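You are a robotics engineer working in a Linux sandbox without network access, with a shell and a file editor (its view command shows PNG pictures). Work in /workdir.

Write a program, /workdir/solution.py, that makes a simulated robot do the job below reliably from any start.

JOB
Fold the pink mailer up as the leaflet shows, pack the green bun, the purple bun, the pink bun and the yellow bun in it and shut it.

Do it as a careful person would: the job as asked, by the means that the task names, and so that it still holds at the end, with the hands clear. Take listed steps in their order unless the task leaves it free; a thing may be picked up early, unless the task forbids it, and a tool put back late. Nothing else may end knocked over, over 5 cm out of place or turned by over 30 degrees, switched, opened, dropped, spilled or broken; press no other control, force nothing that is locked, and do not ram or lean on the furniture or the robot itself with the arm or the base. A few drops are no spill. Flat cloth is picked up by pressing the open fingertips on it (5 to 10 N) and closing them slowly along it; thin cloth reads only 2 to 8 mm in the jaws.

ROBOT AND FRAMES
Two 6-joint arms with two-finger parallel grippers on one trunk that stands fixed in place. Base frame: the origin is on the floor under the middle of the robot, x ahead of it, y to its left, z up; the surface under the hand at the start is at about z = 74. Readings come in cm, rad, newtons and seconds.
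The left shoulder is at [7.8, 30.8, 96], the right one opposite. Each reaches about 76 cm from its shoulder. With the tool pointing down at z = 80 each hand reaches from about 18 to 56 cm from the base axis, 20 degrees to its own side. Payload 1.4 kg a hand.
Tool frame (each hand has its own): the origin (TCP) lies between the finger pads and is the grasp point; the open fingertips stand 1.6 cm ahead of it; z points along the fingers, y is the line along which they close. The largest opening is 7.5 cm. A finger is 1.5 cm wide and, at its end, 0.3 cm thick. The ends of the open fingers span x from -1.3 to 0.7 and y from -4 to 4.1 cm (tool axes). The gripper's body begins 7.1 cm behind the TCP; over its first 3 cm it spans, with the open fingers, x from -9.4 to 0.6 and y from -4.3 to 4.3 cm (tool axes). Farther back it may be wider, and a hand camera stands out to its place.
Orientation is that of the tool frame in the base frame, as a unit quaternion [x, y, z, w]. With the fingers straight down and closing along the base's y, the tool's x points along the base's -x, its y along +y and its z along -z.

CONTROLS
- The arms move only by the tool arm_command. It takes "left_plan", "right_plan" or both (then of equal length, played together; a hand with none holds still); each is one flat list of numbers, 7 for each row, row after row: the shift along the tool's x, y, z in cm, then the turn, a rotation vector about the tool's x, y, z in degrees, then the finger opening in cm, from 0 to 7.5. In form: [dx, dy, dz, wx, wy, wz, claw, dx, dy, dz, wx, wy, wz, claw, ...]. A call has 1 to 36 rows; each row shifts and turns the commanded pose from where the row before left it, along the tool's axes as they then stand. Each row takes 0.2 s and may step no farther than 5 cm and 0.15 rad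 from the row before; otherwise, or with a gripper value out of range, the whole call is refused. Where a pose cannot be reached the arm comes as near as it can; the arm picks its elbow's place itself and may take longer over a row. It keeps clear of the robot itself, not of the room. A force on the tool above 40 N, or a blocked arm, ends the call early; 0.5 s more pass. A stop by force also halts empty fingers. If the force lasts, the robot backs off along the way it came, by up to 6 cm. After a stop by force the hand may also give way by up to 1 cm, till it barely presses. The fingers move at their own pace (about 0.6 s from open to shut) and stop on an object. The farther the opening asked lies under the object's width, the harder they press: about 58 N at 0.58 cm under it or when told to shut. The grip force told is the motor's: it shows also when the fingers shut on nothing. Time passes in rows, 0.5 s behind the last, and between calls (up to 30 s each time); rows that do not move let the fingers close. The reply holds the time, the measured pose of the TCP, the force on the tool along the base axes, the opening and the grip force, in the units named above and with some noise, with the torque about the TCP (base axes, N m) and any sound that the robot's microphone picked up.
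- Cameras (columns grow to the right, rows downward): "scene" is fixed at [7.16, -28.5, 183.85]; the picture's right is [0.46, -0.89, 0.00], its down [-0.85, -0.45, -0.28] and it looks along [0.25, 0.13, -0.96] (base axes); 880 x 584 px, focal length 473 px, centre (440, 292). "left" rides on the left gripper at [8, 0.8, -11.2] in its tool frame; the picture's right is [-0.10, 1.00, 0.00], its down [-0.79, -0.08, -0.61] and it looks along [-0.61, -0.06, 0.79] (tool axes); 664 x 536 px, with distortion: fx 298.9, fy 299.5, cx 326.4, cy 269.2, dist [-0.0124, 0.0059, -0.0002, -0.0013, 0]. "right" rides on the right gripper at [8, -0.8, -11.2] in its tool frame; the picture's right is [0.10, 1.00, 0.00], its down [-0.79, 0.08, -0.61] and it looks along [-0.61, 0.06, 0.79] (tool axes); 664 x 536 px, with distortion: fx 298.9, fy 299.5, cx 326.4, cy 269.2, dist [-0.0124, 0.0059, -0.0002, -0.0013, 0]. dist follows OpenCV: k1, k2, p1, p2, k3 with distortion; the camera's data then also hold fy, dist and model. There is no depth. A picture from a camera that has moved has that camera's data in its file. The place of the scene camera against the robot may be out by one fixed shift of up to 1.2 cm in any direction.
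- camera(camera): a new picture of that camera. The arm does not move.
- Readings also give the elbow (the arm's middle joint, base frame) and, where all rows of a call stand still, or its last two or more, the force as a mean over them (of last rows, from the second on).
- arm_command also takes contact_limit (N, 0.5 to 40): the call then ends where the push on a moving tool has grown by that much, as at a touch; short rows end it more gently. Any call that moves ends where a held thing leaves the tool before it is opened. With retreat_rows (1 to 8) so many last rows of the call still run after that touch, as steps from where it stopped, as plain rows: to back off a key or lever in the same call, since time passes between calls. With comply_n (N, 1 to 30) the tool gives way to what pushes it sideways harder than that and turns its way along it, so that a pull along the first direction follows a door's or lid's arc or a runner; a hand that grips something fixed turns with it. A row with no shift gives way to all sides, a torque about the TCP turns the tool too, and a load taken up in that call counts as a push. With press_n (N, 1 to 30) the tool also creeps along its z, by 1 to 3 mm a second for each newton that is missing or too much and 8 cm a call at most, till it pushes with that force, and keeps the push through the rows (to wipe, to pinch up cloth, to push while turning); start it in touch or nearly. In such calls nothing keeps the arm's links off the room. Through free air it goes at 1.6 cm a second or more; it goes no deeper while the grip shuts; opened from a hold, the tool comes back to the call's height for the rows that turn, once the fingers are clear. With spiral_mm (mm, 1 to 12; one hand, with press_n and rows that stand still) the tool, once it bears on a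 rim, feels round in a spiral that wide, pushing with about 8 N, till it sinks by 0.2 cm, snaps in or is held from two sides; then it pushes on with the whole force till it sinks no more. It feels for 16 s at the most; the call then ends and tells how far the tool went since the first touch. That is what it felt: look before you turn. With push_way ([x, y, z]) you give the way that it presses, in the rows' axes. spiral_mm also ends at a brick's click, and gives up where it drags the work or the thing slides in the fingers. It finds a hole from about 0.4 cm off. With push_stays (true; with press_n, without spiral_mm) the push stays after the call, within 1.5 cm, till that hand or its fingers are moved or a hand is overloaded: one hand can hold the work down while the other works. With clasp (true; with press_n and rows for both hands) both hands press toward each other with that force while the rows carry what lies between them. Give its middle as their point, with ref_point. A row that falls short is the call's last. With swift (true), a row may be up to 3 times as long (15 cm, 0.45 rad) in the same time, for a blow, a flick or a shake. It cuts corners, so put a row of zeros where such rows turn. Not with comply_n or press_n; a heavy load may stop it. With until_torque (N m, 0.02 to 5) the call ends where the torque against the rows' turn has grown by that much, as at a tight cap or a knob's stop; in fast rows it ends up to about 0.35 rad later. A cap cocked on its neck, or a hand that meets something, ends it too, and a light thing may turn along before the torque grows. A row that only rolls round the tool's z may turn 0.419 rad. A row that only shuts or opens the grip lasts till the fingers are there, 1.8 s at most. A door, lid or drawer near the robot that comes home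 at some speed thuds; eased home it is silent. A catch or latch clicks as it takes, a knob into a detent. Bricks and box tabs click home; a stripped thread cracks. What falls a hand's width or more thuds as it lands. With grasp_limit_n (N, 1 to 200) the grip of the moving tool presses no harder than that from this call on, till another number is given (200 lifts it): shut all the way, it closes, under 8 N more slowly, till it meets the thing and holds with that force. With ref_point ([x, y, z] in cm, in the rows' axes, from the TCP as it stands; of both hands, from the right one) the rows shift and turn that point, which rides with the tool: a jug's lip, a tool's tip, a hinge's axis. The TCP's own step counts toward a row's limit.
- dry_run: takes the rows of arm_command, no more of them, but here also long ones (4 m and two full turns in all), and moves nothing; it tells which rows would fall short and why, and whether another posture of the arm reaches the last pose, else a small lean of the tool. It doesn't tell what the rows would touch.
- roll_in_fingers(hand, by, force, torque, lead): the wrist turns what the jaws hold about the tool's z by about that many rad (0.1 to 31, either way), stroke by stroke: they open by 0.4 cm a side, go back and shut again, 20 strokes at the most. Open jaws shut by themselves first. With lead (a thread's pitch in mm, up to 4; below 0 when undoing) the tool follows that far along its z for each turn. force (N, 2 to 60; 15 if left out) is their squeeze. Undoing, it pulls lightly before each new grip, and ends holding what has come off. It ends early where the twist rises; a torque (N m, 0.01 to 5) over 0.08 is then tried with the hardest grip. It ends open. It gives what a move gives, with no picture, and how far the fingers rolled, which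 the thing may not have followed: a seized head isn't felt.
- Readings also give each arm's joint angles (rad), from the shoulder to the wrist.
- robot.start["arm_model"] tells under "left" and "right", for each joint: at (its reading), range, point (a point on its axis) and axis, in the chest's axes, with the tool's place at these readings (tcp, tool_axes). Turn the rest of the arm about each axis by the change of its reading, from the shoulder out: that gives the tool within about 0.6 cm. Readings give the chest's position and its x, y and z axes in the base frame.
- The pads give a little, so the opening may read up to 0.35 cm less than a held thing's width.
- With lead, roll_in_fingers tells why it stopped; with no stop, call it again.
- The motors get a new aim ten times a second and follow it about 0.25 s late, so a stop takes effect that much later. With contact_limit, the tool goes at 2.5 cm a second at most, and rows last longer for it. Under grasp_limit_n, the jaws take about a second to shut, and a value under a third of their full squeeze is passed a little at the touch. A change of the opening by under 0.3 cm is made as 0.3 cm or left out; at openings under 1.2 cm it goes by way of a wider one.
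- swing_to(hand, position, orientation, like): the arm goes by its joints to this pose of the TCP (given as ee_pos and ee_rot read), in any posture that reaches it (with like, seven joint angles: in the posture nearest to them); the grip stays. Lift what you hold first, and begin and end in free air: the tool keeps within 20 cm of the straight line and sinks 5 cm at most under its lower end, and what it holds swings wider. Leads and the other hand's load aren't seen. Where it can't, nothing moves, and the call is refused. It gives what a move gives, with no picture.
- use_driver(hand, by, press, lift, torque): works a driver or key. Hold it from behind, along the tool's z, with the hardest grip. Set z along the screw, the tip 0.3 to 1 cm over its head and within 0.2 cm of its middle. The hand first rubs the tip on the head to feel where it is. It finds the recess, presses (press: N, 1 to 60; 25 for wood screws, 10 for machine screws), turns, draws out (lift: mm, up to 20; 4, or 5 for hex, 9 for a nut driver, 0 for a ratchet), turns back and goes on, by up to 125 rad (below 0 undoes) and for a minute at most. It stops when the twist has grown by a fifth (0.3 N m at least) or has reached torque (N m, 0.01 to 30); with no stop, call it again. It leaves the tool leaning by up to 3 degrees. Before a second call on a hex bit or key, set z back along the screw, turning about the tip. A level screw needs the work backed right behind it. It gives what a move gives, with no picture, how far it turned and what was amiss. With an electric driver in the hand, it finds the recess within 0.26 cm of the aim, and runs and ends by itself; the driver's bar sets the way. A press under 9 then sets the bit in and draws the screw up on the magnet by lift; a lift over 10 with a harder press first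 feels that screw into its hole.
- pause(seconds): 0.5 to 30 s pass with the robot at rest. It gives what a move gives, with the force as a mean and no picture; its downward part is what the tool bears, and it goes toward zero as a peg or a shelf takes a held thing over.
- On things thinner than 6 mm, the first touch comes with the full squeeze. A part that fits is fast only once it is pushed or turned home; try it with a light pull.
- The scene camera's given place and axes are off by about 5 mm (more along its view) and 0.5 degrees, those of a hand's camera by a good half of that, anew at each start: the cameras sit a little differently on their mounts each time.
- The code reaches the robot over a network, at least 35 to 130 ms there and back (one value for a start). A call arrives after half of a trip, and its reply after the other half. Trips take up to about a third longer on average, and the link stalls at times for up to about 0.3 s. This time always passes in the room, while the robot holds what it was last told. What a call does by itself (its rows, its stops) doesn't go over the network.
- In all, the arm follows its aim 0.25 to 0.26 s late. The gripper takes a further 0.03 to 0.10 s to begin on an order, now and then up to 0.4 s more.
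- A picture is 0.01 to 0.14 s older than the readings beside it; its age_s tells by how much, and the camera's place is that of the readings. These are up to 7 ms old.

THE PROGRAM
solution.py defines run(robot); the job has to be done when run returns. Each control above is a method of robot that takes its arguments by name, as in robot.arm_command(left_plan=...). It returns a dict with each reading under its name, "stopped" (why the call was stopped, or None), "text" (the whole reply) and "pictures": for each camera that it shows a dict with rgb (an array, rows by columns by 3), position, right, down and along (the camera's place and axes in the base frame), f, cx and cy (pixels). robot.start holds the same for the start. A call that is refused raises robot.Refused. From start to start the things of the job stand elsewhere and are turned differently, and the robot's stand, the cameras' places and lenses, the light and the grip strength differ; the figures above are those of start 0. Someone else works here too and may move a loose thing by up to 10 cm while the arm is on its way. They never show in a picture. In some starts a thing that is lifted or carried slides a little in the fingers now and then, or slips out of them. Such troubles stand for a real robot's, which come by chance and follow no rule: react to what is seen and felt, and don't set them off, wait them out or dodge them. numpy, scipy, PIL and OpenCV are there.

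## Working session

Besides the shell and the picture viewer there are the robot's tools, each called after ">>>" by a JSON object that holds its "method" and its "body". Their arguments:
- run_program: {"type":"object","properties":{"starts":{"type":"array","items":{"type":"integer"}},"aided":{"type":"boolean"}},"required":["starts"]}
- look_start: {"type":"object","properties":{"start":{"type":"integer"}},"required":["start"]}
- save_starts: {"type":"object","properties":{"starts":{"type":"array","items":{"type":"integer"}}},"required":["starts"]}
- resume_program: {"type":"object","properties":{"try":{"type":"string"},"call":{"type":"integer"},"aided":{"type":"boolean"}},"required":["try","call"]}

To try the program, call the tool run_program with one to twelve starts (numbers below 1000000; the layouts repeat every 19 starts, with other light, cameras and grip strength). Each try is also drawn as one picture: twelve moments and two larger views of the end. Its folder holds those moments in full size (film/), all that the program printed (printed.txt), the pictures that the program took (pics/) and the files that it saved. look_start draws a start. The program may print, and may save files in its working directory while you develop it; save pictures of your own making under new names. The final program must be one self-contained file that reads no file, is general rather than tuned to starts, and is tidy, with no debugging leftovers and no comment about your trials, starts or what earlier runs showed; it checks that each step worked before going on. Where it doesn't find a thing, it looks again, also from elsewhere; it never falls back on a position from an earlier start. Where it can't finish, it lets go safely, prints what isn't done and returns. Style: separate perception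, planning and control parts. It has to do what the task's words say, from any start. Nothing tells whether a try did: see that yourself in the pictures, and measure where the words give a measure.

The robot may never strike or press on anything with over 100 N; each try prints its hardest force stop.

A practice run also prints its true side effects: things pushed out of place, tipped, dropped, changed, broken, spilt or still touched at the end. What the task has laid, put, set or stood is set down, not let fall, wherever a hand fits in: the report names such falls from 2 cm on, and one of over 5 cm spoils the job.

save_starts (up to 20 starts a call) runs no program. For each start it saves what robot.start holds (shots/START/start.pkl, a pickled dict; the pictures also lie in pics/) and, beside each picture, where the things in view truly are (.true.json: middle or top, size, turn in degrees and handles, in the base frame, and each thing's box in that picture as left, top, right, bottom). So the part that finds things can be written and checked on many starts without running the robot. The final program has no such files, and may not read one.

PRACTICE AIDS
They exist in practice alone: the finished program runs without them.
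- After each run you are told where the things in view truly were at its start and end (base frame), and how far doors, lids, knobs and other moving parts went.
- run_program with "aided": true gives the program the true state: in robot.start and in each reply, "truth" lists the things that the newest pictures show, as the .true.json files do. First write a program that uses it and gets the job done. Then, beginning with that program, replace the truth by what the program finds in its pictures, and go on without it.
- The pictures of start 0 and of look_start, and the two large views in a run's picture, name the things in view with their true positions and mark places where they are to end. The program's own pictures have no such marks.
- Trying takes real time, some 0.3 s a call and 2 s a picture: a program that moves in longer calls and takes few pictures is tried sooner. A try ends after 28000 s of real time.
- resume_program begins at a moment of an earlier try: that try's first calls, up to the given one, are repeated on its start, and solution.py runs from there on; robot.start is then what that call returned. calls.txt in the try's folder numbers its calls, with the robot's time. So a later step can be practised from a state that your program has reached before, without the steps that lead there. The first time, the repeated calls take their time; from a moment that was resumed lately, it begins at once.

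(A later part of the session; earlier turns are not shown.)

```bash
cd /workdir/dev; cat src/50_hands.py src/60_fold.py
```

```text
# ======================================================================== the job

def parked(hand):
    return place((27, 42 * SIDE[hand], 99), upright(hand))


class Hands:
    """Looking, and moving about among the things."""

    def __init__(self, robot):
        self.rig = Rig(robot)
        self.world = World(self.rig.cal)

    @property
    def mailer(self):
        return self.world.mailer

    @mailer.setter
    def mailer(self, mailer):
        self.world.mailer = mailer

    def survey(self):
        """Find the flat blank, the leaflet and the table's edge in the scene picture."""
        rig, world = self.rig, self.world
        rig.play({h: rig.rows(h, parked(h), 7.5, step=4) for h in HANDS})
        scene = rig.look("scene")
        blank, _ = search_blank([scene])
        if blank is None:
            raise Unfinished("the mailer was not found")
        rig.card_colour["scene"] = scene.card_colour()
        scene.classify(rig.card_colour["scene"])
        for _ in range(2):
            fit = Fit([scene], Mailer(blank), {}, place_spread=(3, 3, 5))
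            blank, scene.pose = fit.mailer.pose, fit.cameras[0]
        self.mailer, rig.scene_pose = fit.mailer, scene.pose
        world.leaflet = leaflet_dots(find_leaflet([scene])[0])
        world.table_edge, world.table_sides = find_table([scene])
        note("survey", pose3(blank), fit.share(), "leaflet", world.leaflet[[0, 432]], "edge", world.table_edge)  # DEV

    def calibrate(self):
        """Look at the flat blank from several postures to learn each arm's errors."""
        rig, blank = self.rig, self.mailer.pose
        x, y = np.clip(blank[:2, 3], (30, -14), (38, 14))
        postures = [((2, 16, 22), (0.1, -0.1), 10), ((2, 16, 10), (0.0, -0.1), 90), ((-2, 12, 8), (0.1, -0.7), 85),
                    ((9, 14, 9), (0.5, -0.4), 30), ((3, 24, 8), (-0.2, 0.1), 0), ((3, 14, 9), (-0.1, -0.5), 0),
                    ((8, 18, 12), (0.2, 0.0), 50)]
        seen = {h: [] for h in HANDS}
        for (dx, dy, dz), (lean_x, lean_y), roll in postures:
            plans = {}
            for h in HANDS:
                s = SIDE[h]
                attitude = aim((lean_x, s * lean_y, -1), (-cosd(roll), s * sind(roll), 0))
                plans[h] = rig.rows(h, place((x + dx, y + s * dy, TABLE + dz), attitude), step=4, swing=8)
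            rig.play(plans)
            for h in HANDS:
                view = rig.look(h)
                camera, covariance, share = fit_camera_to_blank(view, blank, len(rig.cal[h].views) < 3)
                note("cal", h, share, untwist(inverse(view.pose) @ camera))  # DEV
                if share > 0.55:
                    rig.cal[h].add(view.read, camera, covariance)
                    seen[h].append(view)
        for h in HANDS:
            cal = rig.cal[h]
            if len(seen[h]) < 4:
                raise Unfinished("the %s camera did not make out the flat mailer" % h)
            rig.card_colour[h] = np.median([view.card_colour() for view in seen[h]], axis=0)
            tips = find_fingertips(seen[h], cal.mount())
            if tips is not None:
                cal.fingertips = (FINGERTIPS, tips)
                cal.solve()
            note("x", cal.x)  # DEV

    def other_arm(self, hand):
        other = OTHER[hand]
        return self.world.arm(other, self.rig.goal(other), self.rig.opening[other])

    def go(self, hand, pose, opening=None, load=0.0):
        """Move to a pose by a free way, with a load of this radius."""
        rig, cal = self.rig, self.rig.cal[hand]
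        opening = rig.opening[hand] if opening is None else opening
        room = Room(cal, np.vstack([self.mailer.dots(), self.world.things()]), self.other_arm(hand), load)
        begin, end = cal.joints_for(rig.goal(hand)), cal.joints_for(pose)
        begin = arm_joints(hand, rig.read(hand)) if begin is None else begin
        way = None if joint_margin(end) < 1 else room.route(begin, end, BUN if load else max(opening, rig.opening[hand]))
        if way is None:
            note("no way", hand, joint_margin(end), end is not None and room.gaps(end, opening), room.gaps(begin, opening))  # DEV
            raise Setback("no free way for the %s hand" % hand)
        rig.play({hand: rig.route_rows(hand, way, opening)}, holding=bool(load))
        rig.retrim(hand)

    def best_pose(self, hand, poses, width=0.0, other_arm=None, **how):
        """The first of the poses that has the most room."""
        other_arm = self.other_arm(hand) if other_arm is None else other_arm
        scored = [(self.world.hand_score(hand, self.mailer, p, width, other_arm, **how) - 0.01 * i, p) for i, p in enumerate(poses)]
        note("best pose", hand, np.argmax([s for s, _ in scored]), "%.2f" % max(s for s, _ in scored))  # DEV
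        return max(scored, key=lambda found: found[0])[1]

    def stand_by(self, hand):
        """Take the hand out of the way, to where its camera sees the mailer."""
        self.go(hand, self.best_pose(hand, watch_poses(hand, apply(self.mailer.pose, (0, 6 * SIDE[hand], 3))), 3.0), 3.0)

    def observe(self, cameras, scans=(), loose=2.0):
        """Bring the model up to date from new pictures. `scans` names creases with the angles that they may have."""
        views = [self.rig.look(camera) for camera in cameras]
        spreads = {name: 0.5 if name.endswith(("top", "inner", "outer")) and abs(angle) < 1 else loose
                   for name, angle in self.mailer.angles.items() if name not in self.mailer.locked()}
        spreads["base"] = 4.0 if self.mailer.angles["base"] > 3 else 0.1
        spreads.update({name: 8.0 for name, _ in scans})
        fit = self.fit(views, self.mailer, spreads, scans)
        if fit.share()[0] < 0.55:
            found = self.fit(views, search_mailer(views, self.mailer), spreads, scans)
            fit = max(fit, found, key=lambda f: f.support.sum())
        report(self, views, fit)  # DEV
        if fit.share()[0] < 0.4:
            raise Setback("the mailer was not made out")
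        self.mailer = fit.mailer
        return fit

    @staticmethod
    def fit(views, mailer, spreads, scans):
        for _ in range(2):
            for name, angles in scans:
                mailer = mailer.folded({name: scan_crease(views, mailer, name, angles)[0]})
            fit = Fit(views, mailer, spreads)
            mailer = fit.mailer
        return fit

    def hold_down(self, hand, spots, busy):
        """Press the card on the table at one of the spots, clear of the other hand at its `busy` pose."""
        width = 4.0
        poses = [self.mailer.pose @ place((x, y, CARD), upright(hand, roll), (0, 0, TIP)) for x, y in spots for roll in (0, 40, 90, -40)]
        pose = self.best_pose(hand, poses, width, self.world.arm(OTHER[hand], busy, 5.0), touching=True)
        self.go(hand, shift(0, 0, 2.5) @ pose, width)
        higher = self.rig.touch_down(hand, pose)
        self.rig.move(hand, shift(0, 0, higher - 0.7) @ pose)
        show(self, hand, "hold %.2f" % higher)  # DEV

    def lift_off(self, hand):
        self.rig.nudge(hand, (0, 0, 3.5))

    def pinch(self, hand):
        """Shut the fingers on a flap."""
        self.rig.move(hand, self.rig.goal(hand), 0.0, rest=3, grasp_limit_n=200)
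        show(self, hand, "pinch %.2f" % self.rig.width(hand))  # DEV
        if not 0.08 < self.rig.width(hand) < 0.7:
            raise Setback("the %s hand missed a flap" % hand)

    def take(self, grip, opening=3.0, back=4.0, bend=(), scans=(), cameras=()):
        """Take hold of a flap that stands free. Shutting the fingers changes the creases by `bend`."""
        def held():
            return self.mailer.folded({name: self.mailer.angles[name] + by for name, by in bend})

        hand = grip.hand
        self.go(hand, grip.pose(held()) @ shift(0, 0, -back), opening)
        self.observe([hand, *cameras], scans)
        self.rig.move(hand, [grip.pose(held()) @ shift(0, 0, -back), grip.pose(held())], step=1.5)
        self.rig.settle(hand, 0.25)
        self.pinch(hand)
        self.mailer = held()

    def let_go(self, hand, opening=3.0, back=4.0):
        pose = self.rig.goal(hand)
        self.rig.play({hand: [(pose, opening)] * 2 + self.rig.rows(hand, pose @ shift(0, 0, -back), opening, step=1.5)})

    def lead(self, grip, states, press=0.0, pace=1.0):
        """Lead the held flap through these states of the mailer."""
        poses, last = [], self.mailer
        for state in states:
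            change = untwist(inverse(grip.pose(last)) @ grip.pose(state))
            count = int(max(np.linalg.norm(change[:3]) / 1.5, np.linalg.norm(change[3:]) / 5) / pace) + 1
            poses += [shift(0, 0, -press) @ grip.pose(m) for m in between(last, state, count)]
            last = state
        self.rig.move(grip.hand, poses)
        self.mailer = last
        show(self, grip.hand, "led w %.2f" % self.rig.width(grip.hand))  # DEV
        if self.rig.width(grip.hand) < 0.08:
            raise Setback("a flap slipped from the %s hand" % grip.hand)


class Folder(Hands):
    LIFT = 72.0

    def poke(self, hand):
        """Rub the back ear's edge up with one pad, till the ear stays off the table."""
        rig, ear, reach = self.rig, hand + " back ear", 4.75
        self.go(hand, poke_pose(hand, self.mailer, reach + 0.8, 2.5), POKE_WIDTH)
        self.observe([hand])
        table = rig.touch_down(hand, poke_pose(hand, self.mailer, reach + 0.8, 0.0))
        show(self, hand, "table %.2f" % table)  # DEV
        path = [(reach + 0.8, -0.1), (reach - 1.3, -0.1), (reach - 1.3, -0.1)]
        path += [(reach * cosd(a) - 1.3, reach * sind(a)) for a in (3, 6, 10, 15, 20, 25, 30, 35, 40, 42, 42, 42)]
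        rig.move(hand, [poke_pose(hand, self.mailer, out, table + up) for out, up in path], step=0.6)
        show(self, hand, "poked")  # DEV
        rig.move(hand, poke_pose(hand, self.mailer, reach + 1.5, 4.0), step=1.5)
        self.observe([hand], [(ear, np.arange(0, 30, 2.0))])
        if self.mailer.angles[ear] < 7:
            raise Setback("the ear did not come up")

    def lift_back_wall(self):
        """Raise the back wall and the lid by an ear. Returns the grip, which goes on holding it."""
        rig, world = self.rig, self.world

        def score(grip):
            return min(world.hand_score(grip.hand, self.mailer, pose, POKE_WIDTH, touching=True) for pose in
                       (poke_pose(grip.hand, self.mailer, 5.5, 0), *scoop_poses(grip, self.mailer))) + 0.01 * SIDE[grip.hand] * yaw_of(self.mailer.pose)

        grip = max((ear_grip(h, "back", 20, 3.25, 3.2) for h in HANDS), key=score)
        hand, helper = grip.hand, OTHER[grip.hand]
        self.hold_down(helper, [(7.9, y * SIDE[helper]) for y in (7, 3)], poke_pose(hand, self.mailer, 3, 0))
        self.poke(hand)
        beside, around = scoop_poses(grip, self.mailer)
        self.go(hand, shift(0, 0, 2) @ beside, SCOOP_WIDTH)
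        rig.move(hand, [beside, around], step=1.2)
        self.pinch(hand)
        self.mailer = self.mailer.folded({grip.panel: SCOOP_ANGLE})
        self.lift_off(helper)
        self.stand_by(helper)
        here = self.mailer.pose
        wish = (here[0, 3], -SIDE[hand] * here[1, 3], -SIDE[hand] * yaw_of(here))
        stand = world.best_stand(hand, wish, lambda p: world.held_score(grip, lift_states(grip, self.mailer.moved(p), self.LIFT)))
        self.lead(grip, [self.mailer.moved(stand)], press=-0.1)
        self.lead(grip, lift_states(grip, self.mailer, self.LIFT), press=0.1)
        rig.wait(5)
        self.lead(grip, [self.mailer.folded({"back": rest_after(self.LIFT), grip.panel: 35})])
        return grip

    def carry(self, grip, wish, score):
        """Slide the mailer, with its creases at rest, to the best place near the wished one."""
        stand = self.world.best_stand(grip.hand, wish, lambda pose: score(self.mailer.moved(pose)))
        self.lead(grip, [self.mailer.moved(stand)], press=-0.1)

    def crease(self, grip, wish, peak):
        """Hold a wall bent well past its goal, and ease it back to where it rests."""
        wall = HINGES[grip.panel][0]
        self.carry(grip, wish, lambda m: self.world.held_score(grip, [m] + crease_states(grip, m, peak + 4)))
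        states = crease_states(grip, self.mailer, peak + 4)
        self.lead(grip, states, press=0.15)
        self.rig.look(OTHER[grip.hand])  # DEV
        show(self, grip.hand, "peak")  # DEV
        self.rig.wait(8)
        self.lead(grip, states[-2:0:-1] + [self.mailer.folded({wall: rest_after(peak), grip.panel: 0})])

    def change_hands(self, first):
        """Pass the back wall to the other hand, whose ear is still flat, and give its crease a first set."""
        world, second = self.world, ear_grip(OTHER[first.hand], "back")

        def score(m):
            raised = m.folded({"back": 58})
            return min(world.held_score(first, [m, raised]),
                       world.held_score(second, [raised] + between(raised, m.folded({"back": 120}), 3), 4.0))

        self.carry(first, (35, -6, 8), score)
        self.lead(first, [self.mailer.folded({"back": 60})], press=0.1)
        self.take(second, scans=[("back", np.arange(45, 66, 3.0))])
        self.let_go(first.hand)
        self.mailer = self.mailer.folded({first.panel: 24})
        self.stand_by(first.hand)
        self.lead(second, [self.mailer.folded({"back": 75})], press=0.1)
        self.crease(second, (37, 0, 0), 153)
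        return second

    def take_front_wall(self, back_grip):
        """One hand tips the front off the table, and the other takes the front wall by its ear."""
        world, grip = self.world, ear_grip(OTHER[back_grip.hand], "front", 40)

        def tipped(m):
            return m.folded({"base": 24, "back": m.angles["back"] - 9})

        def score(m):
            held = tipped(m).folded({"base": 20, "front": 14})
            return min(world.held_score(back_grip, [tipped(m), m], 4.0),
                       world.held_score(grip, [held, m.folded({"front": 55}), m.folded({"front": 106})], 4.0))

        self.carry(back_grip, (36, -8, -22), score)
        rest = self.mailer.angles["back"]
        self.lead(back_grip, [tipped(self.mailer)], press=0.05)
        self.take(grip, bend=[("base", -4), ("front", 14)], scans=[("base", np.arange(14, 30, 2.0))], cameras=["scene"])
        self.let_go(back_grip.hand)
        self.stand_by(back_grip.hand)
        self.lead(grip, [self.mailer.folded({"base": 0, "front": 55, "back": rest - 11})])
        return grip

    def raise_walls(self):
        back = self.change_hands(self.lift_back_wall())
        save(self, "back1")  # DEV
        front = self.take_front_wall(back)
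        save(self, "front1")  # DEV
        self.finish_walls(front)

    def finish_walls(self, front):
        self.lead(front, [self.mailer.folded({"front": 75})], press=0.1)
        self.crease(front, (36, 8, 10), 124)
        self.carry(front, (38, 0, 0), lambda m: self.world.held_score(front, [m], 4.0))
        self.let_go(front.hand)
        self.stand_by(front.hand)
        self.observe([*HANDS, "scene"], [("back", np.arange(60, 100, 3.0)), ("front", np.arange(55, 90, 3.0))])
        save(self, "walls")  # DEV

    def steady(self, hand, slant=10):
        """Take the mailer by its front wall."""
        grip = wall_grip(hand, slant)
        self.take(grip, 2.6, 4.5)
        return grip

    def present(self, grip, poses, wish=None, folds=(), staying=True):
        """Bring the mailer to where the other hand reaches `poses(mailer)` well, and hold it down there."""
        world, here = self.world, self.mailer.pose

        def score(m):
            held = grip.pose(m)
            return min(world.stand_score(m), world.reach_score(grip.hand, m.folded(dict(folds)), [held, held @ shift(0, 0, -5)]),
                       world.reach_score(OTHER[grip.hand], m, poses(m), world.arm(grip.hand, held, 0.0) if staying else None))

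        self.lead(grip, [self.mailer.folded({"front": 88})])
        self.carry(grip, wish or (here[0, 3], -SIDE[grip.hand] * here[1, 3], -SIDE[grip.hand] * yaw_of(here)), score)
        self.lead(grip, [self.mailer], press=0.3)

    def release(self, grip):
        self.lead(grip, [self.mailer])
        self.let_go(grip.hand, 2.2, 4.5)
        self.stand_by(grip.hand)

    def fold_flap(self, grip, kind, peak=152):
        rig, hand = self.rig, OTHER[grip.hand]
        ear = hand + " " + kind
        self.present(grip, lambda m: [push_pose(hand, m, kind, a) @ shift(0, 0, -back) for a, back in ((-20, 4), (-20, 0), (62, 5), (peak, 0))])

        def sweep(first, last, lead=0.0):
            return [(push_pose(hand, self.mailer, kind, a, lead * np.interp(a, (0, 50, 110, peak), (0, 1, 1, 0.2))), 0.0)
                    for a in np.linspace(first, last, int(abs(last - first) / 12) + 2)]

        self.go(hand, push_pose(hand, self.mailer, kind, self.mailer.angles[ear] - 20) @ shift(0, 0, -4), 0.0)
        self.observe([hand])
        rows = sweep(self.mailer.angles[ear] - 20, peak, 2.4 if kind == 'wing' else 1.0)
        rig.follow(hand, [(rows[0][0] @ shift(0, 0, -4), 0.0)] + rows)
        show(self, hand, "ear pushed")  # DEV
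        rig.insist(hand, rows[-1][0])
        rig.look(hand)  # DEV
        show(self, hand, "ear insisted")  # DEV
        rig.wait(5)
        rows = sweep(peak, 62)
        rig.follow(hand, rows + [(rows[-1][0] @ shift(0, 0, -5), 0.0)], step=1.5, swing=7)
        self.mailer = self.mailer.folded({ear: rest_after(peak)})
        self.observe([hand], [(ear, np.arange(40, 112, 3.0))])

    def straighten(self, hand):
        """Pull the back wall upright by the lid's wing."""
        grip = wing_grip(hand)
        self.take(grip)
        self.lead(grip, [self.mailer.folded({"back": 92, "lid": 3, grip.panel: 5})])
        self.rig.wait(3)
        self.lead(grip, [self.mailer.folded({"back": 87, "lid": 0, grip.panel: 2})])
        self.let_go(hand)
        self.observe([hand], [("back", np.arange(70, 93, 2.0))])

    def raise_end(self, grip):
        """Tip the mailer so that the other hand gets under its end flap, and push that flap upright."""
        rig, hand = self.rig, OTHER[grip.hand]
        self.present(grip, lambda m: [end_push_row(hand, m, 4, 0, 4.4, 60, -3.0)[0] @ shift(0, 0, -4), end_push_row(hand, m, 80, 30, 4.4, 60)[0]])
        flat = self.mailer
        self.lead(grip, [flat.folded({"base": 18})])
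        under = end_push_row(hand, flat, 4, 0, 4.4, 60, -3.0)[0]
        self.go(hand, under @ shift(0, 0, -4), 0.0)
        self.observe([hand], [("base", np.arange(10, 24, 2.0))])
        rig.move(hand, under, step=1.5)
        rig.follow(hand, [end_push_row(hand, flat, 18, 4, 4.4, 60, -3.0)])
        self.lead(grip, [flat], press=0.5)
        show(self, hand, "under")  # DEV
        rig.follow(hand, [end_push_row(hand, flat, a, a / 3, 4.4, 60, -3.0 + a / 32) for a in (30, 45, 60, 80)])
        rig.look(hand)  # DEV
        show(self, hand, "upright")  # DEV
        rows = [end_push_row(hand, flat, a, a / 4, 4.4, 60) for a in (60, 38)]
        rig.follow(hand, rows + [(rows[-1][0] @ shift(0, 0, -4), 0.0)], step=1.5)
        self.mailer = end_state(hand, flat, 42, 10)
        self.observe([hand], [(hand + " outer", np.arange(20, 62, 3.0))])

    def roll_end(self, hand):
        """Push the end flap up, and roll its inner wall over between the fingers till the tab stands in its slot."""
        rig = self.rig
        outer = self.mailer.angles[hand + " outer"] - 8
        self.go(hand, end_push_row(hand, self.mailer, outer, 10, 4.4, 60)[0] @ shift(0, 0, -3), 0.0)
        self.observe([hand])
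        rig.follow(hand, [end_push_row(hand, self.mailer, a, a / 3, 4.4, 60) for a in np.linspace(outer, 78, 4)])
        rig.follow(hand, [roll_row(hand, self.mailer, *a) for a in ROLL], step=0.7)
        show(self, hand, "rolled w %.2f" % rig.width(hand))  # DEV
        home = roll_row(hand, self.mailer, 90, 180, 4.9)[0]
        rig.move(hand, home, 0.0, step=0.2, rest=5, holding=False, grasp_limit_n=35)
        show(self, hand, "squeezed w %.2f" % rig.width(hand))  # DEV
        if not 0.6 < rig.width(hand) < 1.15:
            raise Setback("the inner wall did not come home")
        rig.play({hand: [(home, 1.3), (home, 1.3), (shift(0, 0, -0.3) @ home, 1.3), (shift(0, 0, -0.3) @ home, 1.3)]}, holding=False, grasp_limit_n=200)
        show(self, hand, "eased w %.2f" % rig.width(hand))  # DEV
        self.let_go(hand, 2.5, 8)
        self.mailer = self.mailer.folded({hand + " outer": 90, hand + " top": 78, hand + " inner": 102})
        self.observe([hand])

    def seat_end(self, hand):
        """Press on the rolled wall's top till its tab clicks."""
        rig = self.rig
        rig.move(hand, seat_pose(hand, self.mailer, 8.0), 0.0, rest=2, holding=False)
        rig.insist(hand, seat_pose(hand, self.mailer, 7.6))
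        rig.nudge(hand, (0, 0, -1.8), step=0.5, rest=1)
        show(self, hand, "pressed %s" % rig.heard("click"))  # DEV
        rig.nudge(hand, (0, 0, 3.5))
        self.mailer = self.mailer.folded({hand + " outer": 90, hand + " top": 90, hand + " inner": 90})
```

```bash
cd /workdir/dev; cat src/20_mailer.py src/70_pack.py src/38_planbuns.py src/75_shut.py x1.py; cat src/34_buns.py
```

```text
# ======================================================================== model of the mailer
# The mailer's frame: origin on the table under the base's middle, x toward the lid, y to the left.

CARD = 0.3
HALF_DEPTH = 5.15
HALF_LENGTH = 12.84
WALL = 6.28
HALF_OUTLINE = np.array([
    (27.05, 0), (27.05, 9.23), (26.86, 10.0), (26.42, 10.63), (25.76, 11.06), (25.01, 11.25), (21.41, 11.25),
    (21.41, 11.75), (20.74, 11.76), (18.85, 17.1), (15.9, 17.1), (14.19, 15.87), (12.77, 14.44), (11.97, 13.07),
    (11.69, 11.8), (11.44, 11.8), (11.44, 12.55), (11.23, 12.55), (11.08, 14.77), (9.64, 17.25), (5.88, 17.25),
    (5.48, 16.87), (5.47, 12.55), (5.28, 12.55), (5.3, 19.19), (4.88, 19.19), (4.88, 19.82), (4.58, 25.94),
    (1.06, 25.94), (0.85, 26.2), (-0.85, 26.2), (-1.06, 25.94), (-4.58, 25.94), (-4.88, 19.82), (-4.88, 19.19),
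    (-5.3, 19.19), (-5.28, 12.55), (-5.47, 12.55), (-5.48, 16.87), (-5.88, 17.25), (-9.64, 17.25),
    (-11.08, 14.77), (-11.23, 12.55), (-11.42, 12.55), (-11.42, 1.09), (-10.95, 0.99), (-10.65, 0.76),
    (-10.43, 0.45), (-10.33, 0)])
OUTLINE = np.vstack([HALF_OUTLINE, HALF_OUTLINE[-2:0:-1] * (1, -1)])
SLOTS = [np.array([(-1.08, 11.98), (1.08, 11.98), (1.08, 12.42), (-1.08, 12.42)]) * (1, s) for s in (1, -1)]


class FlatBlank:
    """Signed distance (below 0 inside) to the outline of the flat blank."""
    DOTS, ORIGIN = 20, np.array([30.0, 40.0])

    def __init__(self):
        solid = np.zeros((80 * self.DOTS, 80 * self.DOTS), np.uint8)
        for polygon, value in [(OUTLINE, 1)] + [(slot, 0) for slot in SLOTS]:
            corners = np.round((polygon + self.ORIGIN)[:, ::-1] * self.DOTS * 16).astype(np.int32)
            cv2.fillPoly(solid, [corners], value, shift=4)
        inside, outside = (cv2.distanceTransform(m, cv2.DIST_L2, cv2.DIST_MASK_PRECISE) for m in (solid, 1 - solid))
        self.field = np.where(solid, 1 - inside, outside) / self.DOTS

    def distance(self, points):
        cells = (np.asarray(points)[..., :2] + self.ORIGIN) * self.DOTS
        return map_coordinates(self.field, [cells[..., 0], cells[..., 1]], order=1, mode="nearest")


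BLANK = FlatBlank()


def _panels():
    """Each panel's outline, and its hinge: parent, the way it lies out when flat, how far out its crease is."""
    def whole(half):
        return np.vstack([half, np.array(half)[::-1] * (1, -1)])

    rim = HALF_OUTLINE
    shapes = {"base": whole([(5.15, HALF_LENGTH), (-5.15, HALF_LENGTH)]),
              "front": whole([(-5.15, 12.5), (-11.42, 12.5), *rim[-5:-1]]),
              "back": whole([(11.43, 12.5), (5.15, 12.5)]),
              "lid": whole([(21.41, 11.7), (11.43, 11.7)]),
              "tuck": whole(rim[1:7])}
    hinges = {"front": ("base", (-1, 0), HALF_DEPTH), "back": ("base", (1, 0), HALF_DEPTH),
              "lid": ("back", (1, 0), 11.43), "tuck": ("lid", (1, 0), 21.41)}
    for side, s in SIDE.items():
        for name, parent, far, shape in (
                ("front ear", "front", 12.5, rim[17:23] * (-1, 1)), ("back ear", "back", 12.5, rim[17:23]),
                ("wing", "lid", 11.7, rim[8:15]),
                ("outer", "base", HALF_LENGTH, [(5.3, HALF_LENGTH), (5.3, 19.14), (-5.3, 19.14), (-5.3, HALF_LENGTH)]),
                ("top", side + " outer", 19.14, [(4.88, 19.14), (4.88, 19.8), (-4.88, 19.8), (-4.88, 19.14)]),
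                ("inner", side + " top", 19.8, rim[26:34])):
            shapes[side + " " + name] = np.array(shape) * (1, s)
            hinges[side + " " + name] = (parent, (0, s), far)
    return shapes, hinges


SHAPES, HINGES = _panels()


def along_rim(polygon, spacing):
    """Evenly spread points on a polygon's sides, with the direction of the side at each."""
    points, ways = [], []
    for a, b in zip(polygon, np.roll(polygon, -1, axis=0)):
        count = max(1, int(round(np.linalg.norm(b - a) / spacing)))
        points += [a + (b - a) * (i + 0.5) / count for i in range(count)]
        ways += [unit(b - a)] * count
    return np.array(points), np.array(ways)


def _dots(polygon):
    low, high = polygon.min(0), polygon.max(0)
    grid = [(x, y) for x in np.arange(low[0] + 0.6, high[0], 1.2) for y in np.arange(low[1] + 0.6, high[1], 1.2)
            if cv2.pointPolygonTest(polygon.astype(np.float32), (x, y), False) > 0]
    flat = np.vstack([polygon, along_rim(polygon, 0.7)[0], np.reshape(grid, (-1, 2))])
    return np.c_[flat, np.full(len(flat), CARD / 2)]


DOTS = {name: _dots(polygon) for name, polygon in SHAPES.items()}


def crease(name, angle):
    """How a panel is moved against its parent when it is folded by this angle."""
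    _, (x, y), far = HINGES[name]
    centre = np.array([x * far, y * far, CARD / 2])
    m = spin(0, np.radians(y * angle)) if y else spin(1, np.radians(-x * angle))
    m[:3, 3] = centre - m[:3, :3] @ centre
    return m


def lineage(name):
    """A panel and all those by which it hangs on the base."""
    return [name] + (lineage(HINGES[name][0]) if name in HINGES else [])


class Mailer:
    """Where the mailer stands and how far each crease is folded. The base's angle is its tilt about the back crease."""

    def __init__(self, pose, angles=None):
        self.pose = pose
        self.angles = dict(dict.fromkeys(SHAPES, 0.0), **(angles or {}))
        self._frames = {"base": pose @ shift(HALF_DEPTH, 0, 0) @ turn("y", self.angles["base"]) @ shift(-HALF_DEPTH, 0, 0)}

    def folded(self, changes):
        return Mailer(self.pose, dict(self.angles, **changes))

    def moved(self, pose):
        return Mailer(pose, self.angles)

    def locked(self):
        """The panels of the ends that are rolled over."""
        return [name for name in SHAPES for side in HANDS if name.startswith(side) and not name.endswith("wing")
                and self.angles[side + " top"] + self.angles[side + " inner"] > 170]

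    def frame(self, name):
        """Takes a panel's points from the flat blank to the base frame."""
        if name not in self._frames:
            self._frames[name] = self.frame(HINGES[name][0]) @ crease(name, self.angles[name])
        return self._frames[name]

    def frames(self):
        return np.array([self.frame(name) for name in SHAPES])

    def dots(self, without=()):
        """Points all over the card."""
        return np.vstack([apply(self.frame(name), DOTS[name]) for name in SHAPES if name not in without])


BUN, BUN_HEIGHT = 4.8, 4.0
BUN_DOTS = block(np.linspace(-BUN / 2, BUN / 2, 5), np.linspace(-BUN / 2, BUN / 2, 5), np.linspace(0.3, BUN_HEIGHT, 4))


class Packer(Hands):
    """Moves the buns."""
    SOFT_GRIP = 3.5

    def sight_bun(self, hand, colour):
        """Correct a bun's place from the hand's camera."""
        finder = BunFinder(self.rig.look(hand))
        pose, score = finder.fit(self.world.buns[colour], 3.0)
        note("sight", colour, pose3(pose), "%.2f" % score, finder.colour_at(pose), untwist(inverse(self.world.buns[colour]) @ pose)[[0, 1, 5]])  # DEV
        if score < 0.45 or finder.colour_at(pose) != colour:
            raise Setback("the %s bun is not where it was" % colour)
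        self.world.buns[colour] = pose

    def pick_bun(self, hand, colour, heading, lean):
        rig, buns, grip = self.rig, self.world.buns, bun_grip(hand, heading, lean)
        self.go(hand, buns[colour] @ bun_look(hand, heading, lean), 7.5)
        self.sight_bun(hand, colour)
        pose = within_reach(self.world, hand, buns[colour] @ grip)
        rig.move(hand, shift(0, 0, 1) @ pose @ shift(0, 0, -5), step=2.5)
        rig.retrim(hand)
        rig.move(hand, pose, step=1.5)
        rig.settle(hand, 0.2)
        rig.look(hand)  # DEV
        rig.move(hand, pose, 0.0, rest=8, grasp_limit_n=self.SOFT_GRIP)
        show(self, hand, "bun w %.2f f %.1f" % (rig.width(hand), rig.state[hand + "_grasp_force"]))  # DEV
        del buns[colour]
        rig.move(hand, shift(0, 0, 2.5) @ pose @ shift(0, 0, -max(lean - 30, 0) / 25), step=1.0, rest=2)
        rig.look(hand)  # DEV
        show(self, hand, "lifted w %.2f" % rig.width(hand))  # DEV
        if not 3.8 < rig.width(hand) < 5.3:
            raise Setback("the %s bun is not in the hand" % colour)

    def set_bun_down(self, hand, colour, spot, lean, spare):
        """Lower the held bun onto its spot, open the fingers by so much and draw back."""
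        rig, pose = self.rig, spot @ bun_grip(hand, 0, lean)
        rig.move(hand, shift(0, 0, 0.6) @ pose, step=1.0)
        rig.settle(hand)
        rig.move(hand, shift(0, 0, -0.2) @ pose, step=0.4)
        rig.look(hand)  # DEV
        show(self, hand, "set w %.2f" % rig.width(hand))  # DEV
        rig.move(hand, rig.goal(hand), rig.width(hand) + spare, rest=3, holding=False)
        rig.move(hand, pose @ shift(0, 0, -7), step=1.5, holding=False)
        self.world.buns[colour] = spot

    def set_aside(self, hand, colour):
        world = self.world
        score, heading, lean = best_pick(world, hand, colour, TABLE_LEANS)
        note("pick", colour, score, heading, lean)  # DEV
        spot = best_siding(world, hand, colour, lean, world.buns[colour])
        self.pick_bun(hand, colour, heading, lean)
        self.go(hand, shift(0, 0, 2.5) @ spot @ bun_grip(hand, 0, lean), load=3.4)
        self.set_bun_down(hand, colour, spot, lean, 2.5)

    def pack(self, colour):
        rig, world = self.rig, self.world
        hand = "left" if BUN_PLACES[colour][1] > 0 else "right"
        _, heading, lean = best_pick(world, hand, colour, PACK_LEANS)
        note("pick", colour, _, heading, lean)  # DEV
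        self.pick_bun(hand, colour, heading, lean)
        enter, spot = (bun_place(hand, self.mailer, y) for y in BUN_PLACES[colour])
        self.go(hand, shift(0, 0, 7.5) @ enter @ bun_grip(hand, 0, lean), load=3.4)
        rig.settle(hand)
        rig.look(hand)  # DEV
        rig.move(hand, shift(0, 0, 0.8) @ enter @ bun_grip(hand, 0, lean), step=1.0)
        self.set_bun_down(hand, colour, spot, lean, 0.9)
        rig.look(hand)  # DEV
        show(self, hand, "left it")  # DEV


BUN_PLACES = {"green": (7.6, 8.15), "purple": (2.0, 2.72), "pink": (-3.5, -2.72), "yellow": (-8.6, -8.15)}
BUN_ROW, PACK_LEANS, TABLE_LEANS = -0.4, (0, 10, 20, 30), (0, 10, 20, -10, 30, -20, 40, -30, 48, 54, 58)


def bun_grip(hand, heading, lean):
    """The tool in a bun's frame: from above, and leaning back toward its camera. A flat reach holds with the very tips."""
    return turn("z", heading) @ place((0, 0, 2.75), upright(hand, 0, lean), (-0.3, 0, 0.5 + max(lean - 40, 0) / 25))


def bun_look(hand, heading, lean):
    """The tool in a bun's frame while its camera looks down on the bun before that grip."""
    return turn("z", heading) @ shift(-0.36 * max(lean - 25, 0), 0, 0) @ bun_grip(hand, 0, min(lean, 25)) @ shift(0, 0, -7)


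def bun_place(hand, mailer, y):
    """A bun in the mailer, turned so that a hand at heading 0 has its camera toward its own end."""
    return mailer.pose @ shift(BUN_ROW, y, CARD) @ turn("z", -90 * SIDE[hand])


def within_reach(world, hand, pose):
    """The pose, drawn toward the shoulder if the elbow would be all but straight."""
    inward = unit((arm_foot(hand)[:3, 3] - pose[:3, 3]) * (1, 1, 0))
    for by in np.arange(0, 2.1, 0.25):
        q = world.cal[hand].joints_for(shift(*by * inward) @ pose)
        if q is not None and q[2] > JOINT_LOW[2] + 0.08:
            break
    return shift(*by * inward) @ pose


def pick_score(world, hand, colour, pose):
    """Room for taking or leaving a bun on the table at this pose of the tool, and for looking at it first."""
    return min(world.hand_score(hand, world.mailer, pose @ shift(0, 0, -back), 7.5, without=[colour]) for back in (0, 7))


def best_pick(world, hand, colour, leans):
    """The best way to take a bun: (score, heading, lean). Fingers that come a little askew square it up."""
    best = (-9.0, 0, 0)
    for skew, lean, heading in itertools.product((0, 12, -12, 24, -24), leans, (0, 90, -90, 180)):
        cost = 0.004 * abs(lean) + 0.0002 * abs(heading) + 0.015 * abs(skew)
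        if 1.0 - cost > best[0]:
            score = pick_score(world, hand, colour, world.buns[colour] @ bun_grip(hand, heading + skew, lean))
            best = max(best, (min(score, 1.0) - cost, heading + skew, lean))
    return best


def in_the_way(bun):
    """Is a bun where the mailer and the hands will be while it is folded?"""
    return abs(bun[1, 3]) < 41 and bun[0, 3] < 62


def best_siding(world, hand, colour, lean, near):
    """A free place for a bun at the hand's side of the table, close to where it is now."""
    others = [pose[:2, 3] for name, pose in world.buns.items() if name != colour] + [(0, 0)]
    card, best = cKDTree(world.mailer.dots()[:, :2]), (-9.0, None)
    for x, y, yaw in itertools.product((32, 38, 44, 50), (45, 49), (0, 45, 90, -45, 135, 180)):
        spot = on_table(x, SIDE[hand] * y, SIDE[hand] * yaw)
        free = min(np.linalg.norm(others - spot[:2, 3], axis=1).min() - 9, card.query(spot[:2, 3])[0] - 5,
                   x - world.table_edge - 4, world.table_sides[hand] - y - 4, 1.0)
        cost = 0.005 * np.linalg.norm(spot[:2, 3] - near[:2, 3]) + 0.001 * abs(yaw) + 0.03 * (49 - y)
        if free - cost > best[0]:
            score = min(free, pick_score(world, hand, colour, spot @ bun_grip(hand, 0, lean))) - cost
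            best = max(best, (score, spot), key=lambda found: found[0])
    note("siding", colour, "%.2f" % best[0], pose3(best[1]))  # DEV
    return best[1]


class Shutter(Folder):
    """Folds the lid's flaps and shuts it."""

    def fold_tuck(self, grip):
        """With the tray held, take the tuck by its end and crease it."""
        tuck, peak = tuck_grip(OTHER[grip.hand]), 90

        def poses(m):
            return [tuck.pose(m) @ shift(0, 0, -4), tuck.pose(m.folded({"tuck": peak}))]

        self.present(grip, poses, (38, -6, -12), {"tuck": peak})
        self.take(tuck)
        self.lead(tuck, [self.mailer.folded({"tuck": peak})])
        self.rig.wait(6)
        self.lead(tuck, [self.mailer.folded({"tuck": rest_after(peak - 6)})])
        self.let_go(tuck.hand)
        self.stand_by(tuck.hand)


@guarded
def run(robot):
    job=load(robot,'045_start10','tray'); rig=job.rig; w=job.world; w.buns={}
    resync(job,robot,304)
    job.mailer=job.mailer.folded({n:90 for n in job.mailer.locked()}).folded({'right wing':87}).moved(on_table(34.24,0.36,6.4))
    job.observe(['left','scene']); g=wall_grip('right',45)
    job.fold_flap(g,'wing',160)
    job.fold_tuck(g); h='left'
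    job.present(g,lambda m:[ridge_row(h,m,0,35,3.8,12,6.5)[0]@shift(0,0,-2),wedge_row(h,m,32,86)[0],wedge_row(h,m,64,122)[0]],(32,10,14),staying=False)
    job.release(g); job.observe([*HANDS,'scene'])
    save(job,'ready')
    m=job.mailer
    def step(tag,rows):
        rig.follow(h,rows,step=0.7); rig.look(OTHER[h]); show(job,h,tag+' w %.1f f %.1f j %.0f'%(rig.width(h),rig.state[h+'_grasp_force'],margin(job,h,rig.goal(h))))
    first=ridge_row(h,m,0,35,3.8,12,6.5)
    job.go(h,shift(0,0,1.5)@first[0],6.5); job.observe([*HANDS]); m=job.mailer; rig.settle(h)
    for l,t,b in ((0,42,10),(5,52,6),(14,63,0),(24,75,-4)): step('%d %d'%(l,t),[ridge_row(h,m,l,t,3.8,b,6.5)])
    for l,t in ((30,86),(32,98),(32,110),(32,120),(40,120),(50,120),(58,120),(66,118)): step('%d %d'%(l,t),[wedge_row(h,m,l,t)])
    step('open',[ridge_row(h,m,69,0,-3.1,8,6.5)])
    for a in (75,85,90,93): step('lid %d'%a,[ridge_row(h,m,a,0,-3.1,0,7.0)])
    rig.wait(8); rig.nudge(h,(0,0,6),holding=False); job.mailer=m.folded({'lid':90,'tuck':90}); rig.look(OTHER[h]); show(job,h,'off'); rig.wait(20); rig.look(OTHER[h]); show(job,h,'end')
BUN_COLOURS = {"green": (-0.40, -0.45), "purple": (-0.20, 0.16), "pink": (-0.01, 0.0), "yellow": (-0.15, -0.38)}
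PACK = np.vstack([block((-2.4, 2.4), (-2.4, 2.4), (0, 0.55)), block((-2.15, 2.15), (-2.15, 2.15), [BUN_HEIGHT])])


class BunFinder:
    """Finds the buns in a picture: each is a coloured swirl under a clear cover on a gold foot."""

    def __init__(self, view):
        self.view = view
        self.red, self.blue = view.red - view.card[0], view.blue - view.card[1]
        wood = view.wood > 0
        table = [np.median(layer[wood][::7]) for layer in (self.red, self.blue)] if wood.sum() > 2000 else (-0.07, -0.33)
        odd = np.clip((np.hypot((self.red - table[0]) / 0.07, (self.blue - table[1]) / 0.11) - 0.6) / 0.8, 0, 1)
        self.bare = (1 - odd).astype(np.float32)
        around = cv2.blur(view.light * self.bare, (71, 71)) / (cv2.blur(self.bare, (71, 71)) + 1e-4)
        self.pack = (odd * (view.light > around - 0.25) * ((view.light < around + 0.6) | (self.blue < -0.3))).astype(np.float32)
        self.gold = (self.pack * (self.blue < table[1] - 0.12) * (self.red > -0.25)).astype(np.float32)

    def spots(self):
        """Small things of a bun's colour amid bare table, the likeliest first: (colour, pose)."""
        cell = 0.4
        xs, ys = np.arange(10, 88, cell), np.arange(-72, 72, cell)
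        pixels, depth = self.view.project(np.stack(np.meshgrid(xs, ys, [TABLE + 2.1], indexing="ij"), -1)[:, :, 0])
        known = self.view.holds(pixels) & (depth > 8) & (depth < self.view.f / 2.5)
        radii = np.hypot(*np.meshgrid(*[np.arange(-15, 16) * cell] * 2))

        def mean(layer, inner, outer):
            ring = ((radii >= inner) & (radii <= outer)).astype(np.float32)
            return cv2.filter2D((sample(layer, pixels) * known).astype(np.float32), -1, ring / ring.sum())

        blob = mean(self.pack, 0, 2.6) * np.minimum(mean(self.bare, 4.2, 6.0) + 0.2, 1) * np.minimum(0.5 + 15 * mean(self.gold, 1.5, 4.5), 1)
        red, blue, found = mean(self.red, 0, 1.1), mean(self.blue, 0, 1.1), []
        for colour, hue in BUN_COLOURS.items():
            score = (blob * np.exp(-((red - hue[0]) / 0.14) ** 4 - ((blue - hue[1]) / 0.2) ** 4)).astype(np.float32)
            for _ in range(3):
                i, j = np.unravel_index(score.argmax(), score.shape)
                if score[i, j] > 0.3:
                    found.append((float(score[i, j]), colour, on_table(xs[i], ys[j], 0)))
                score[max(i - 10, 0):i + 11, max(j - 10, 0):j + 11] = 0
        return [(colour, pose) for _, colour, pose in sorted(found, key=lambda spot: -spot[0])]

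    def fit(self, guess, reach=2.0):
        """The pose near the guess at which the pack's silhouette fits best, and how well it does, from 0 to 1."""
        view, pose, score = self.view, guess, 0.0
        votes = self.pack * (1 - view.pink) - self.bare - 0.5 * view.pink
        for far, yaws in ((reach, np.arange(-45, 45, 7.5)), (0.6, np.arange(-8, 8.1, 2))):
            middle, depth = view.project(apply(pose, (0, 0, 2)))
            if depth < 6 or not view.holds(middle):
                return guess, 0.0
            dot = depth / view.f / 0.1
            slack, size = int(far / 0.1), 56
            patch = cv2.warpAffine(votes, np.c_[np.eye(2) * dot, size + slack - middle * dot], (2 * (size + slack) + 1,) * 2)
            tried = []
            for yaw in yaws:
                corners = (view.project(apply(pose @ turn("z", yaw), PACK))[0] - middle) * dot + size
                inside = cv2.fillConvexPoly(np.zeros((2 * size + 1,) * 2, np.uint8), cv2.convexHull(np.round(corners * 16).astype(np.int32)), 1, shift=4)
                deep, clear = (cv2.distanceTransform(mask, cv2.DIST_L2, 3) for mask in (inside, 1 - inside))
                stencil = (inside * np.clip(1.5 - deep / 8, 0.15, 1) - (1 - inside) * np.clip(1.5 - clear / 8, 0, 1)).astype(np.float32)
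                _, best, _, at = cv2.minMaxLoc(cv2.matchTemplate(patch, stencil / np.abs(stencil).sum(), cv2.TM_CCORR))
                tried.append((best, yaw, at))
            score, yaw, at = max(tried)
            point = meet_level(view.pose, view.rays(middle + (np.array(at) - slack) / dot), pose[2, 3] + 2)[0][0]
            pose = shift(*point[:2], pose[2, 3]) @ turn("z", yaw_of(pose) + yaw)
        return pose, float(score)

    def colour_at(self, pose):
        """The colour of the bun at this pose, or None if it has none of the four."""
        pixels = self.view.project(apply(pose, block(*[np.linspace(-0.7, 0.7, 4)] * 2, (1.7, 2.1, 2.5))))[0]
        hue = np.array([np.median(sample(layer, pixels)) for layer in (self.red, self.blue)])
        misses = {colour: np.linalg.norm((hue - own) * (1.4, 1)) for colour, own in BUN_COLOURS.items()}
        colour = min(misses, key=misses.get)
        return colour if misses[colour] < 0.26 else None

    def buns(self):
        """For each colour that is seen, its pose and how well it fits."""
        found = {}
        for colour, guess in self.spots():
            pose, score = self.fit(guess)
            if score > found.get(colour, (None, 0.42))[1] and self.colour_at(pose) == colour:
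                found[colour] = (pose, score)
        return found
```

```bash
cd /workdir/dev; cat fake.py fz.py util.py; cat /tmp/f5.py; ls; ls ../runs | tail -5
```

```text
"""Ideal kinematic stand-in for the robot: finds planning failures without the simulator."""
import sys, pickle, types, traceback
import sol
from sol import *
import util
LAY=pickle.load(open('/workdir/dev/layouts.pkl','rb'))
LOG=[]
def fnote(*a): LOG.append(' '.join('%.2f'%x if isinstance(x,float) else str(x) for x in a))
sol.note=fnote; sol.show=lambda *a,**k:None; sol.save=lambda job,name:fnote('==',name,'t %.0f'%job.rig.robot.t); sol.report=lambda *a:None
class Fake:
    Refused=RuntimeError
    def __init__(s,i):
        s.start=util.start(i%19); s.st=dict(s.start); s.t=0; s.n=0; s.pose={}
        for h in HANDS:
            p=shift(*s.st[h+'_ee_pos']); p[:3,:3]=Rotation.from_quat(s.st[h+'_ee_rot']).as_matrix(); s.pose[h]=p
    def arm_command(s,**k):
        for h in HANDS:
            if h+'_plan' not in k: continue
            R=np.reshape(k[h+'_plan'],(-1,7)); worst=99
            for r in R:
                if np.linalg.norm(r[:3])>5 or (np.linalg.norm(r[3:6])>8.59) or not 0<=r[6]<=7.5: fnote('!! bad row',r)
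                s.pose[h]=s.pose[h]@twist(r); worst=min(worst,joint_margin(arm_joints(h,s.pose[h])))
            if worst<2: fnote('!! joint margin',h,worst,[f.name for f in traceback.extract_stack()[-7:-2]])
            s.st[h+'_ee_pos']=s.pose[h][:3,3]; s.st[h+'_ee_rot']=Rotation.from_matrix(s.pose[h][:3,:3]).as_quat(); s.st[h+'_width']=max(R[-1,6],0.2)
        s.t+=0.2*len(R)+0.6; s.n+=1; s.st['stopped']=None; s.st['text']=''; return dict(s.st)
    def pause(s,seconds): s.t+=seconds; return dict(s.st)
def make(i,buns=True):
    job=Job(Fake(i)); box,leaf,edge=LAY[i%19]
    for c in job.rig.cal.values(): c.x[:]=0
    job.mailer=Mailer(box if np.ndim(box)==2 else on_table(*box)); job.world.leaflet=leaflet_dots(leaf); job.world.table_edge=edge
    if buns:
        for n,t in util.truth(i%19).items():
            if n.endswith(' bun') and 'goal' not in n: job.world.buns[n.split()[0]]=on_table(t['centre'][0],t['centre'][1],t['yaw'])
    job.rig.play({h: job.rig.rows(h, parked(h), 7.5, step=4) for h in HANDS})
    return job
def fobserve(self,cameras,scans=(),**k):
    for n,a in scans:
        if n.endswith('back ear') and max(a)<40: self.mailer=self.mailer.folded({n:13})
    self.rig.robot.pics=getattr(self.rig.robot,'pics',0)+len(cameras)
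Hands.observe=fobserve
Rig.look=lambda s,c:None
Rig.touch_down=lambda s,h,p:(s.move(h,p),0.0)[1]
def attempt(i,f,buns=False,verbose=False):
    LOG.clear(); t=time.time(); job=make(i,buns)
    try: f(job); res='ok'
    except Exception as e: res='FAIL '+repr(e)+' '+' '.join(x.name for x in traceback.extract_tb(e.__traceback__)[2:]); 
    low=[l for l in LOG if l.startswith(('!!','no way')) or (l.startswith(('stand','best pose')) and float(l.split()[-1])<0.3)]
    print(i,res,'t %.0f calls %d cpu %.0f'%(job.rig.robot.t,job.rig.robot.n,time.time()-t))
    for l in (LOG if verbose else low): print('    ',l[:230])
    return job
import sys; sys.path.insert(0,'/workdir/dev')
from sol import *
import itertools
LAY=pickle.load(open('/workdir/dev/layouts.pkl','rb'))
CAL={h:Calibration(h,np.eye(4)) for h in HANDS}
for c in CAL.values(): c.x[:]=0
NEAR=leaflet_dots(on_table(57,2,0))
def face(m,name,pt,ang,flip):
    z=np.array([cosd(ang),sind(ang),0]); return m.frame(name)@place((pt[0],pt[1],0.15),aim(z,np.cross((0,0,flip),z)))
def ear_grasp(m,side,wall,psi,R=9.4,Y=15.7):
    s=SIDE[side]; e=1 if wall=='back' else -1
    z=np.array([-e*sind(psi),-s*cosd(psi),0]); return m.frame(side+' '+wall+' ear')@place((e*R,s*Y,0.15),aim(z,(-e,0,0)))
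def ev(h,m,pose,w=0.0,other=None,leaf=NEAR,held=True):
    q=CAL[h].joints_for(pose)
    if q is None: return {'j':-9,'jn':0}
    d=m.dots()
    if held: d=d[(apply(inverse(pose),d)[:,2]<-0.5)]
    ob=None if other is None or CAL[OTHER[h]].joints_for(other[0]) is None else whole_arm_balls(CAL[OTHER[h]].frames(CAL[OTHER[h]].joints_for(other[0])),other[1])
    g=Room(CAL[h],np.vstack([d,leaf]),ob).gaps(q,w); mj=np.degrees(np.minimum(q-JOINT_LOW,JOINT_HIGH-q))
    g['j']=mj.min()/10; g['jn']=mj.argmin()+1
    md=m.dots(); g['cardplate']=PLATE.distance(md).min(); L=apply(inverse(on_table(57,2,0)@turn('y',LEAFLET_LEAN)),md); g['cardleaf']=(-L[:,0]).min() if leaf is NEAR else 9
    return g
def worst(es):
    o={}
    for e in es:
        for k,v in e.items():
            if k!='jn' and v<o.get(k,99):
                o[k]=v
                if k=='j': o['jn']=e['jn']
    return o
def score(o): return min(v+(0.5 if k=='hand' else 0) for k,v in o.items() if k!='jn')
def fmt(o): return ' '.join('%s %.1f'%(k+(str(o['jn']) if k=='j' else ''),v) for k,v in o.items() if k!='jn' and v<2.9)
def best(tag,gen,*params,top=3):
    res=[]
    for p in itertools.product(*params):
        o=worst([ev(*a) for a in gen(*p)]); res.append((score(o),p,fmt(o)))
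    res.sort(key=lambda r:-r[0])
    for r in res[:top]: print(tag,'%.1f'%r[0],r[1],r[2])
def tipped(pose,a):
    h=shift(5.15,0,0); return pose@h@turn('y',a)@inverse(h)
import json, pickle, numpy as np, cv2
np.set_printoptions(precision=2,suppress=True,linewidth=200)
def truth(i):
    th={}
    for c in ['scene','left','right']:
        for t in json.load(open(f'/workdir/shots/{i}/pics/000_{c}.true.json'))['things']:
            th[t['name']]=t
    return th
def start(i): return pickle.load(open(f'/workdir/shots/{i}/start.pkl','rb'))
def loadpic(path):
    d=json.load(open(path[:-4]+'.json'))
    for k in ['position','right','down','along']: d[k]=np.array(d[k],float)
    d['rgb']=cv2.imread(path)[:,:,::-1].copy()
    return d
def project(p,P):
    P=np.asarray(P,float); d=P-p['position']
    z=d@p['along']; x=d@p['right']/z; y=d@p['down']/z
    if 'dist' in p:
        k1,k2,p1,p2,k3=p['dist']; r2=x*x+y*y; g=1+k1*r2+k2*r2*r2+k3*r2**3
        x,y=x*g+2*p1*x*y+p2*(r2+2*x*x), y*g+p1*(r2+2*y*y)+2*p2*x*y
    return np.stack([p['cx']+p['f']*x,p['cy']+p.get('fy',p['f'])*y],-1)
def rz(a): return np.array([[np.cos(a),-np.sin(a),0],[np.sin(a),np.cos(a),0],[0,0,1]])
from fz import *
TRAY={'front':89,'back':89,'right wing':88}
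for s in HANDS: TRAY.update({s+' front ear':90,s+' back ear':90,s+' outer':90,s+' top':90,s+' inner':90})
def G(Y,sl): return Grip('right',"front",(-HALF_DEPTH-4.9,-Y),(cosd(sl),sind(sl)),(0,-1))
m=Mailer(on_table(35,0,0),dict(TRAY,lid=3))
for sl in (10,20,25,30,45,55):
    print(sl,[ '%.1f'%min(gap_to_points(G(Y,sl).pose(m)@shift(0,0,-b),2.4,apply(m.frame('right wing'),DOTS['right wing'])) for b in (0,2,4.5)) for Y in (4,5,6,7,8,9)])
def gen(x,y,yaw,Y,sl):
    m=Mailer(on_table(x,y,yaw),TRAY); g=G(Y,sl); o=[('right',m,g.pose(m),0.0),('right',m,g.pose(m)@shift(0,0,-4.5),2.4)]
    for a in (-20,60,160): o.append(('left',m.folded({'left wing':a+20}),push_pose('left',m,'wing',a),0.0,(g.pose(m),0.0)))
    return o
def gen2(x,y,yaw,Y,sl):
    m=Mailer(on_table(x,y,yaw),dict(TRAY,**{'left wing':88})); g=G(Y,sl); t=tuck_grip('left',60); o=[]
    for a in (0,45,90):
        s=m.folded({'tuck':a,'lid':a/20}); o+=[('right',s,g.pose(s),0.0),('left',s,t.pose(s),0.0,(g.pose(s),0.0))]
    return o
def gen3(x,y,yaw,Y,sl):
    m=Mailer(on_table(x,y,yaw),dict(TRAY,**{'left wing':88,'tuck':50})); g=G(Y,sl)
    return [('right',m,g.pose(m),0.0),('right',m,g.pose(m)@shift(0,0,-4.5),2.4)]
for Y,sl in ((7,15),(6,25),(4.5,35)):
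    best('wing',gen,(32,36),(-8,0,8),(-10,0,10,20),(Y,),(sl,),top=2)
    best('tuck',gen2,(34,38,42),(-20,-10,0),(-30,-20,-10,0),(Y,),(sl,),top=3)
    best('leave',gen3,(32,34),(8,14),(-10,0,10,20),(Y,),(sl,),top=3)
__pycache__
build.sh
cal1.py
cal2.py
cal3.py
cal4.py
devtail.py
e1.py
e10.py
e2.py
e3.py
e4.py
e5.py
e6.py
e7.py
e8.py
e9.py
env.sh
ex1.py
ex2.py
ex3.py
ex4.py
fake.py
fit2_011_start10.pkl
fit2_011_start13.pkl
fit_011_start10.pkl
fit_011_start13.pkl
flat.py
fz.py
kin.py
layouts.pkl
lg.sh
mont.py
sol.py
src
util.py
vis.py
x1.py
x_pack.py
xlib.py
056_start10
057_start10
058_start10
059_start10
060_start10
```

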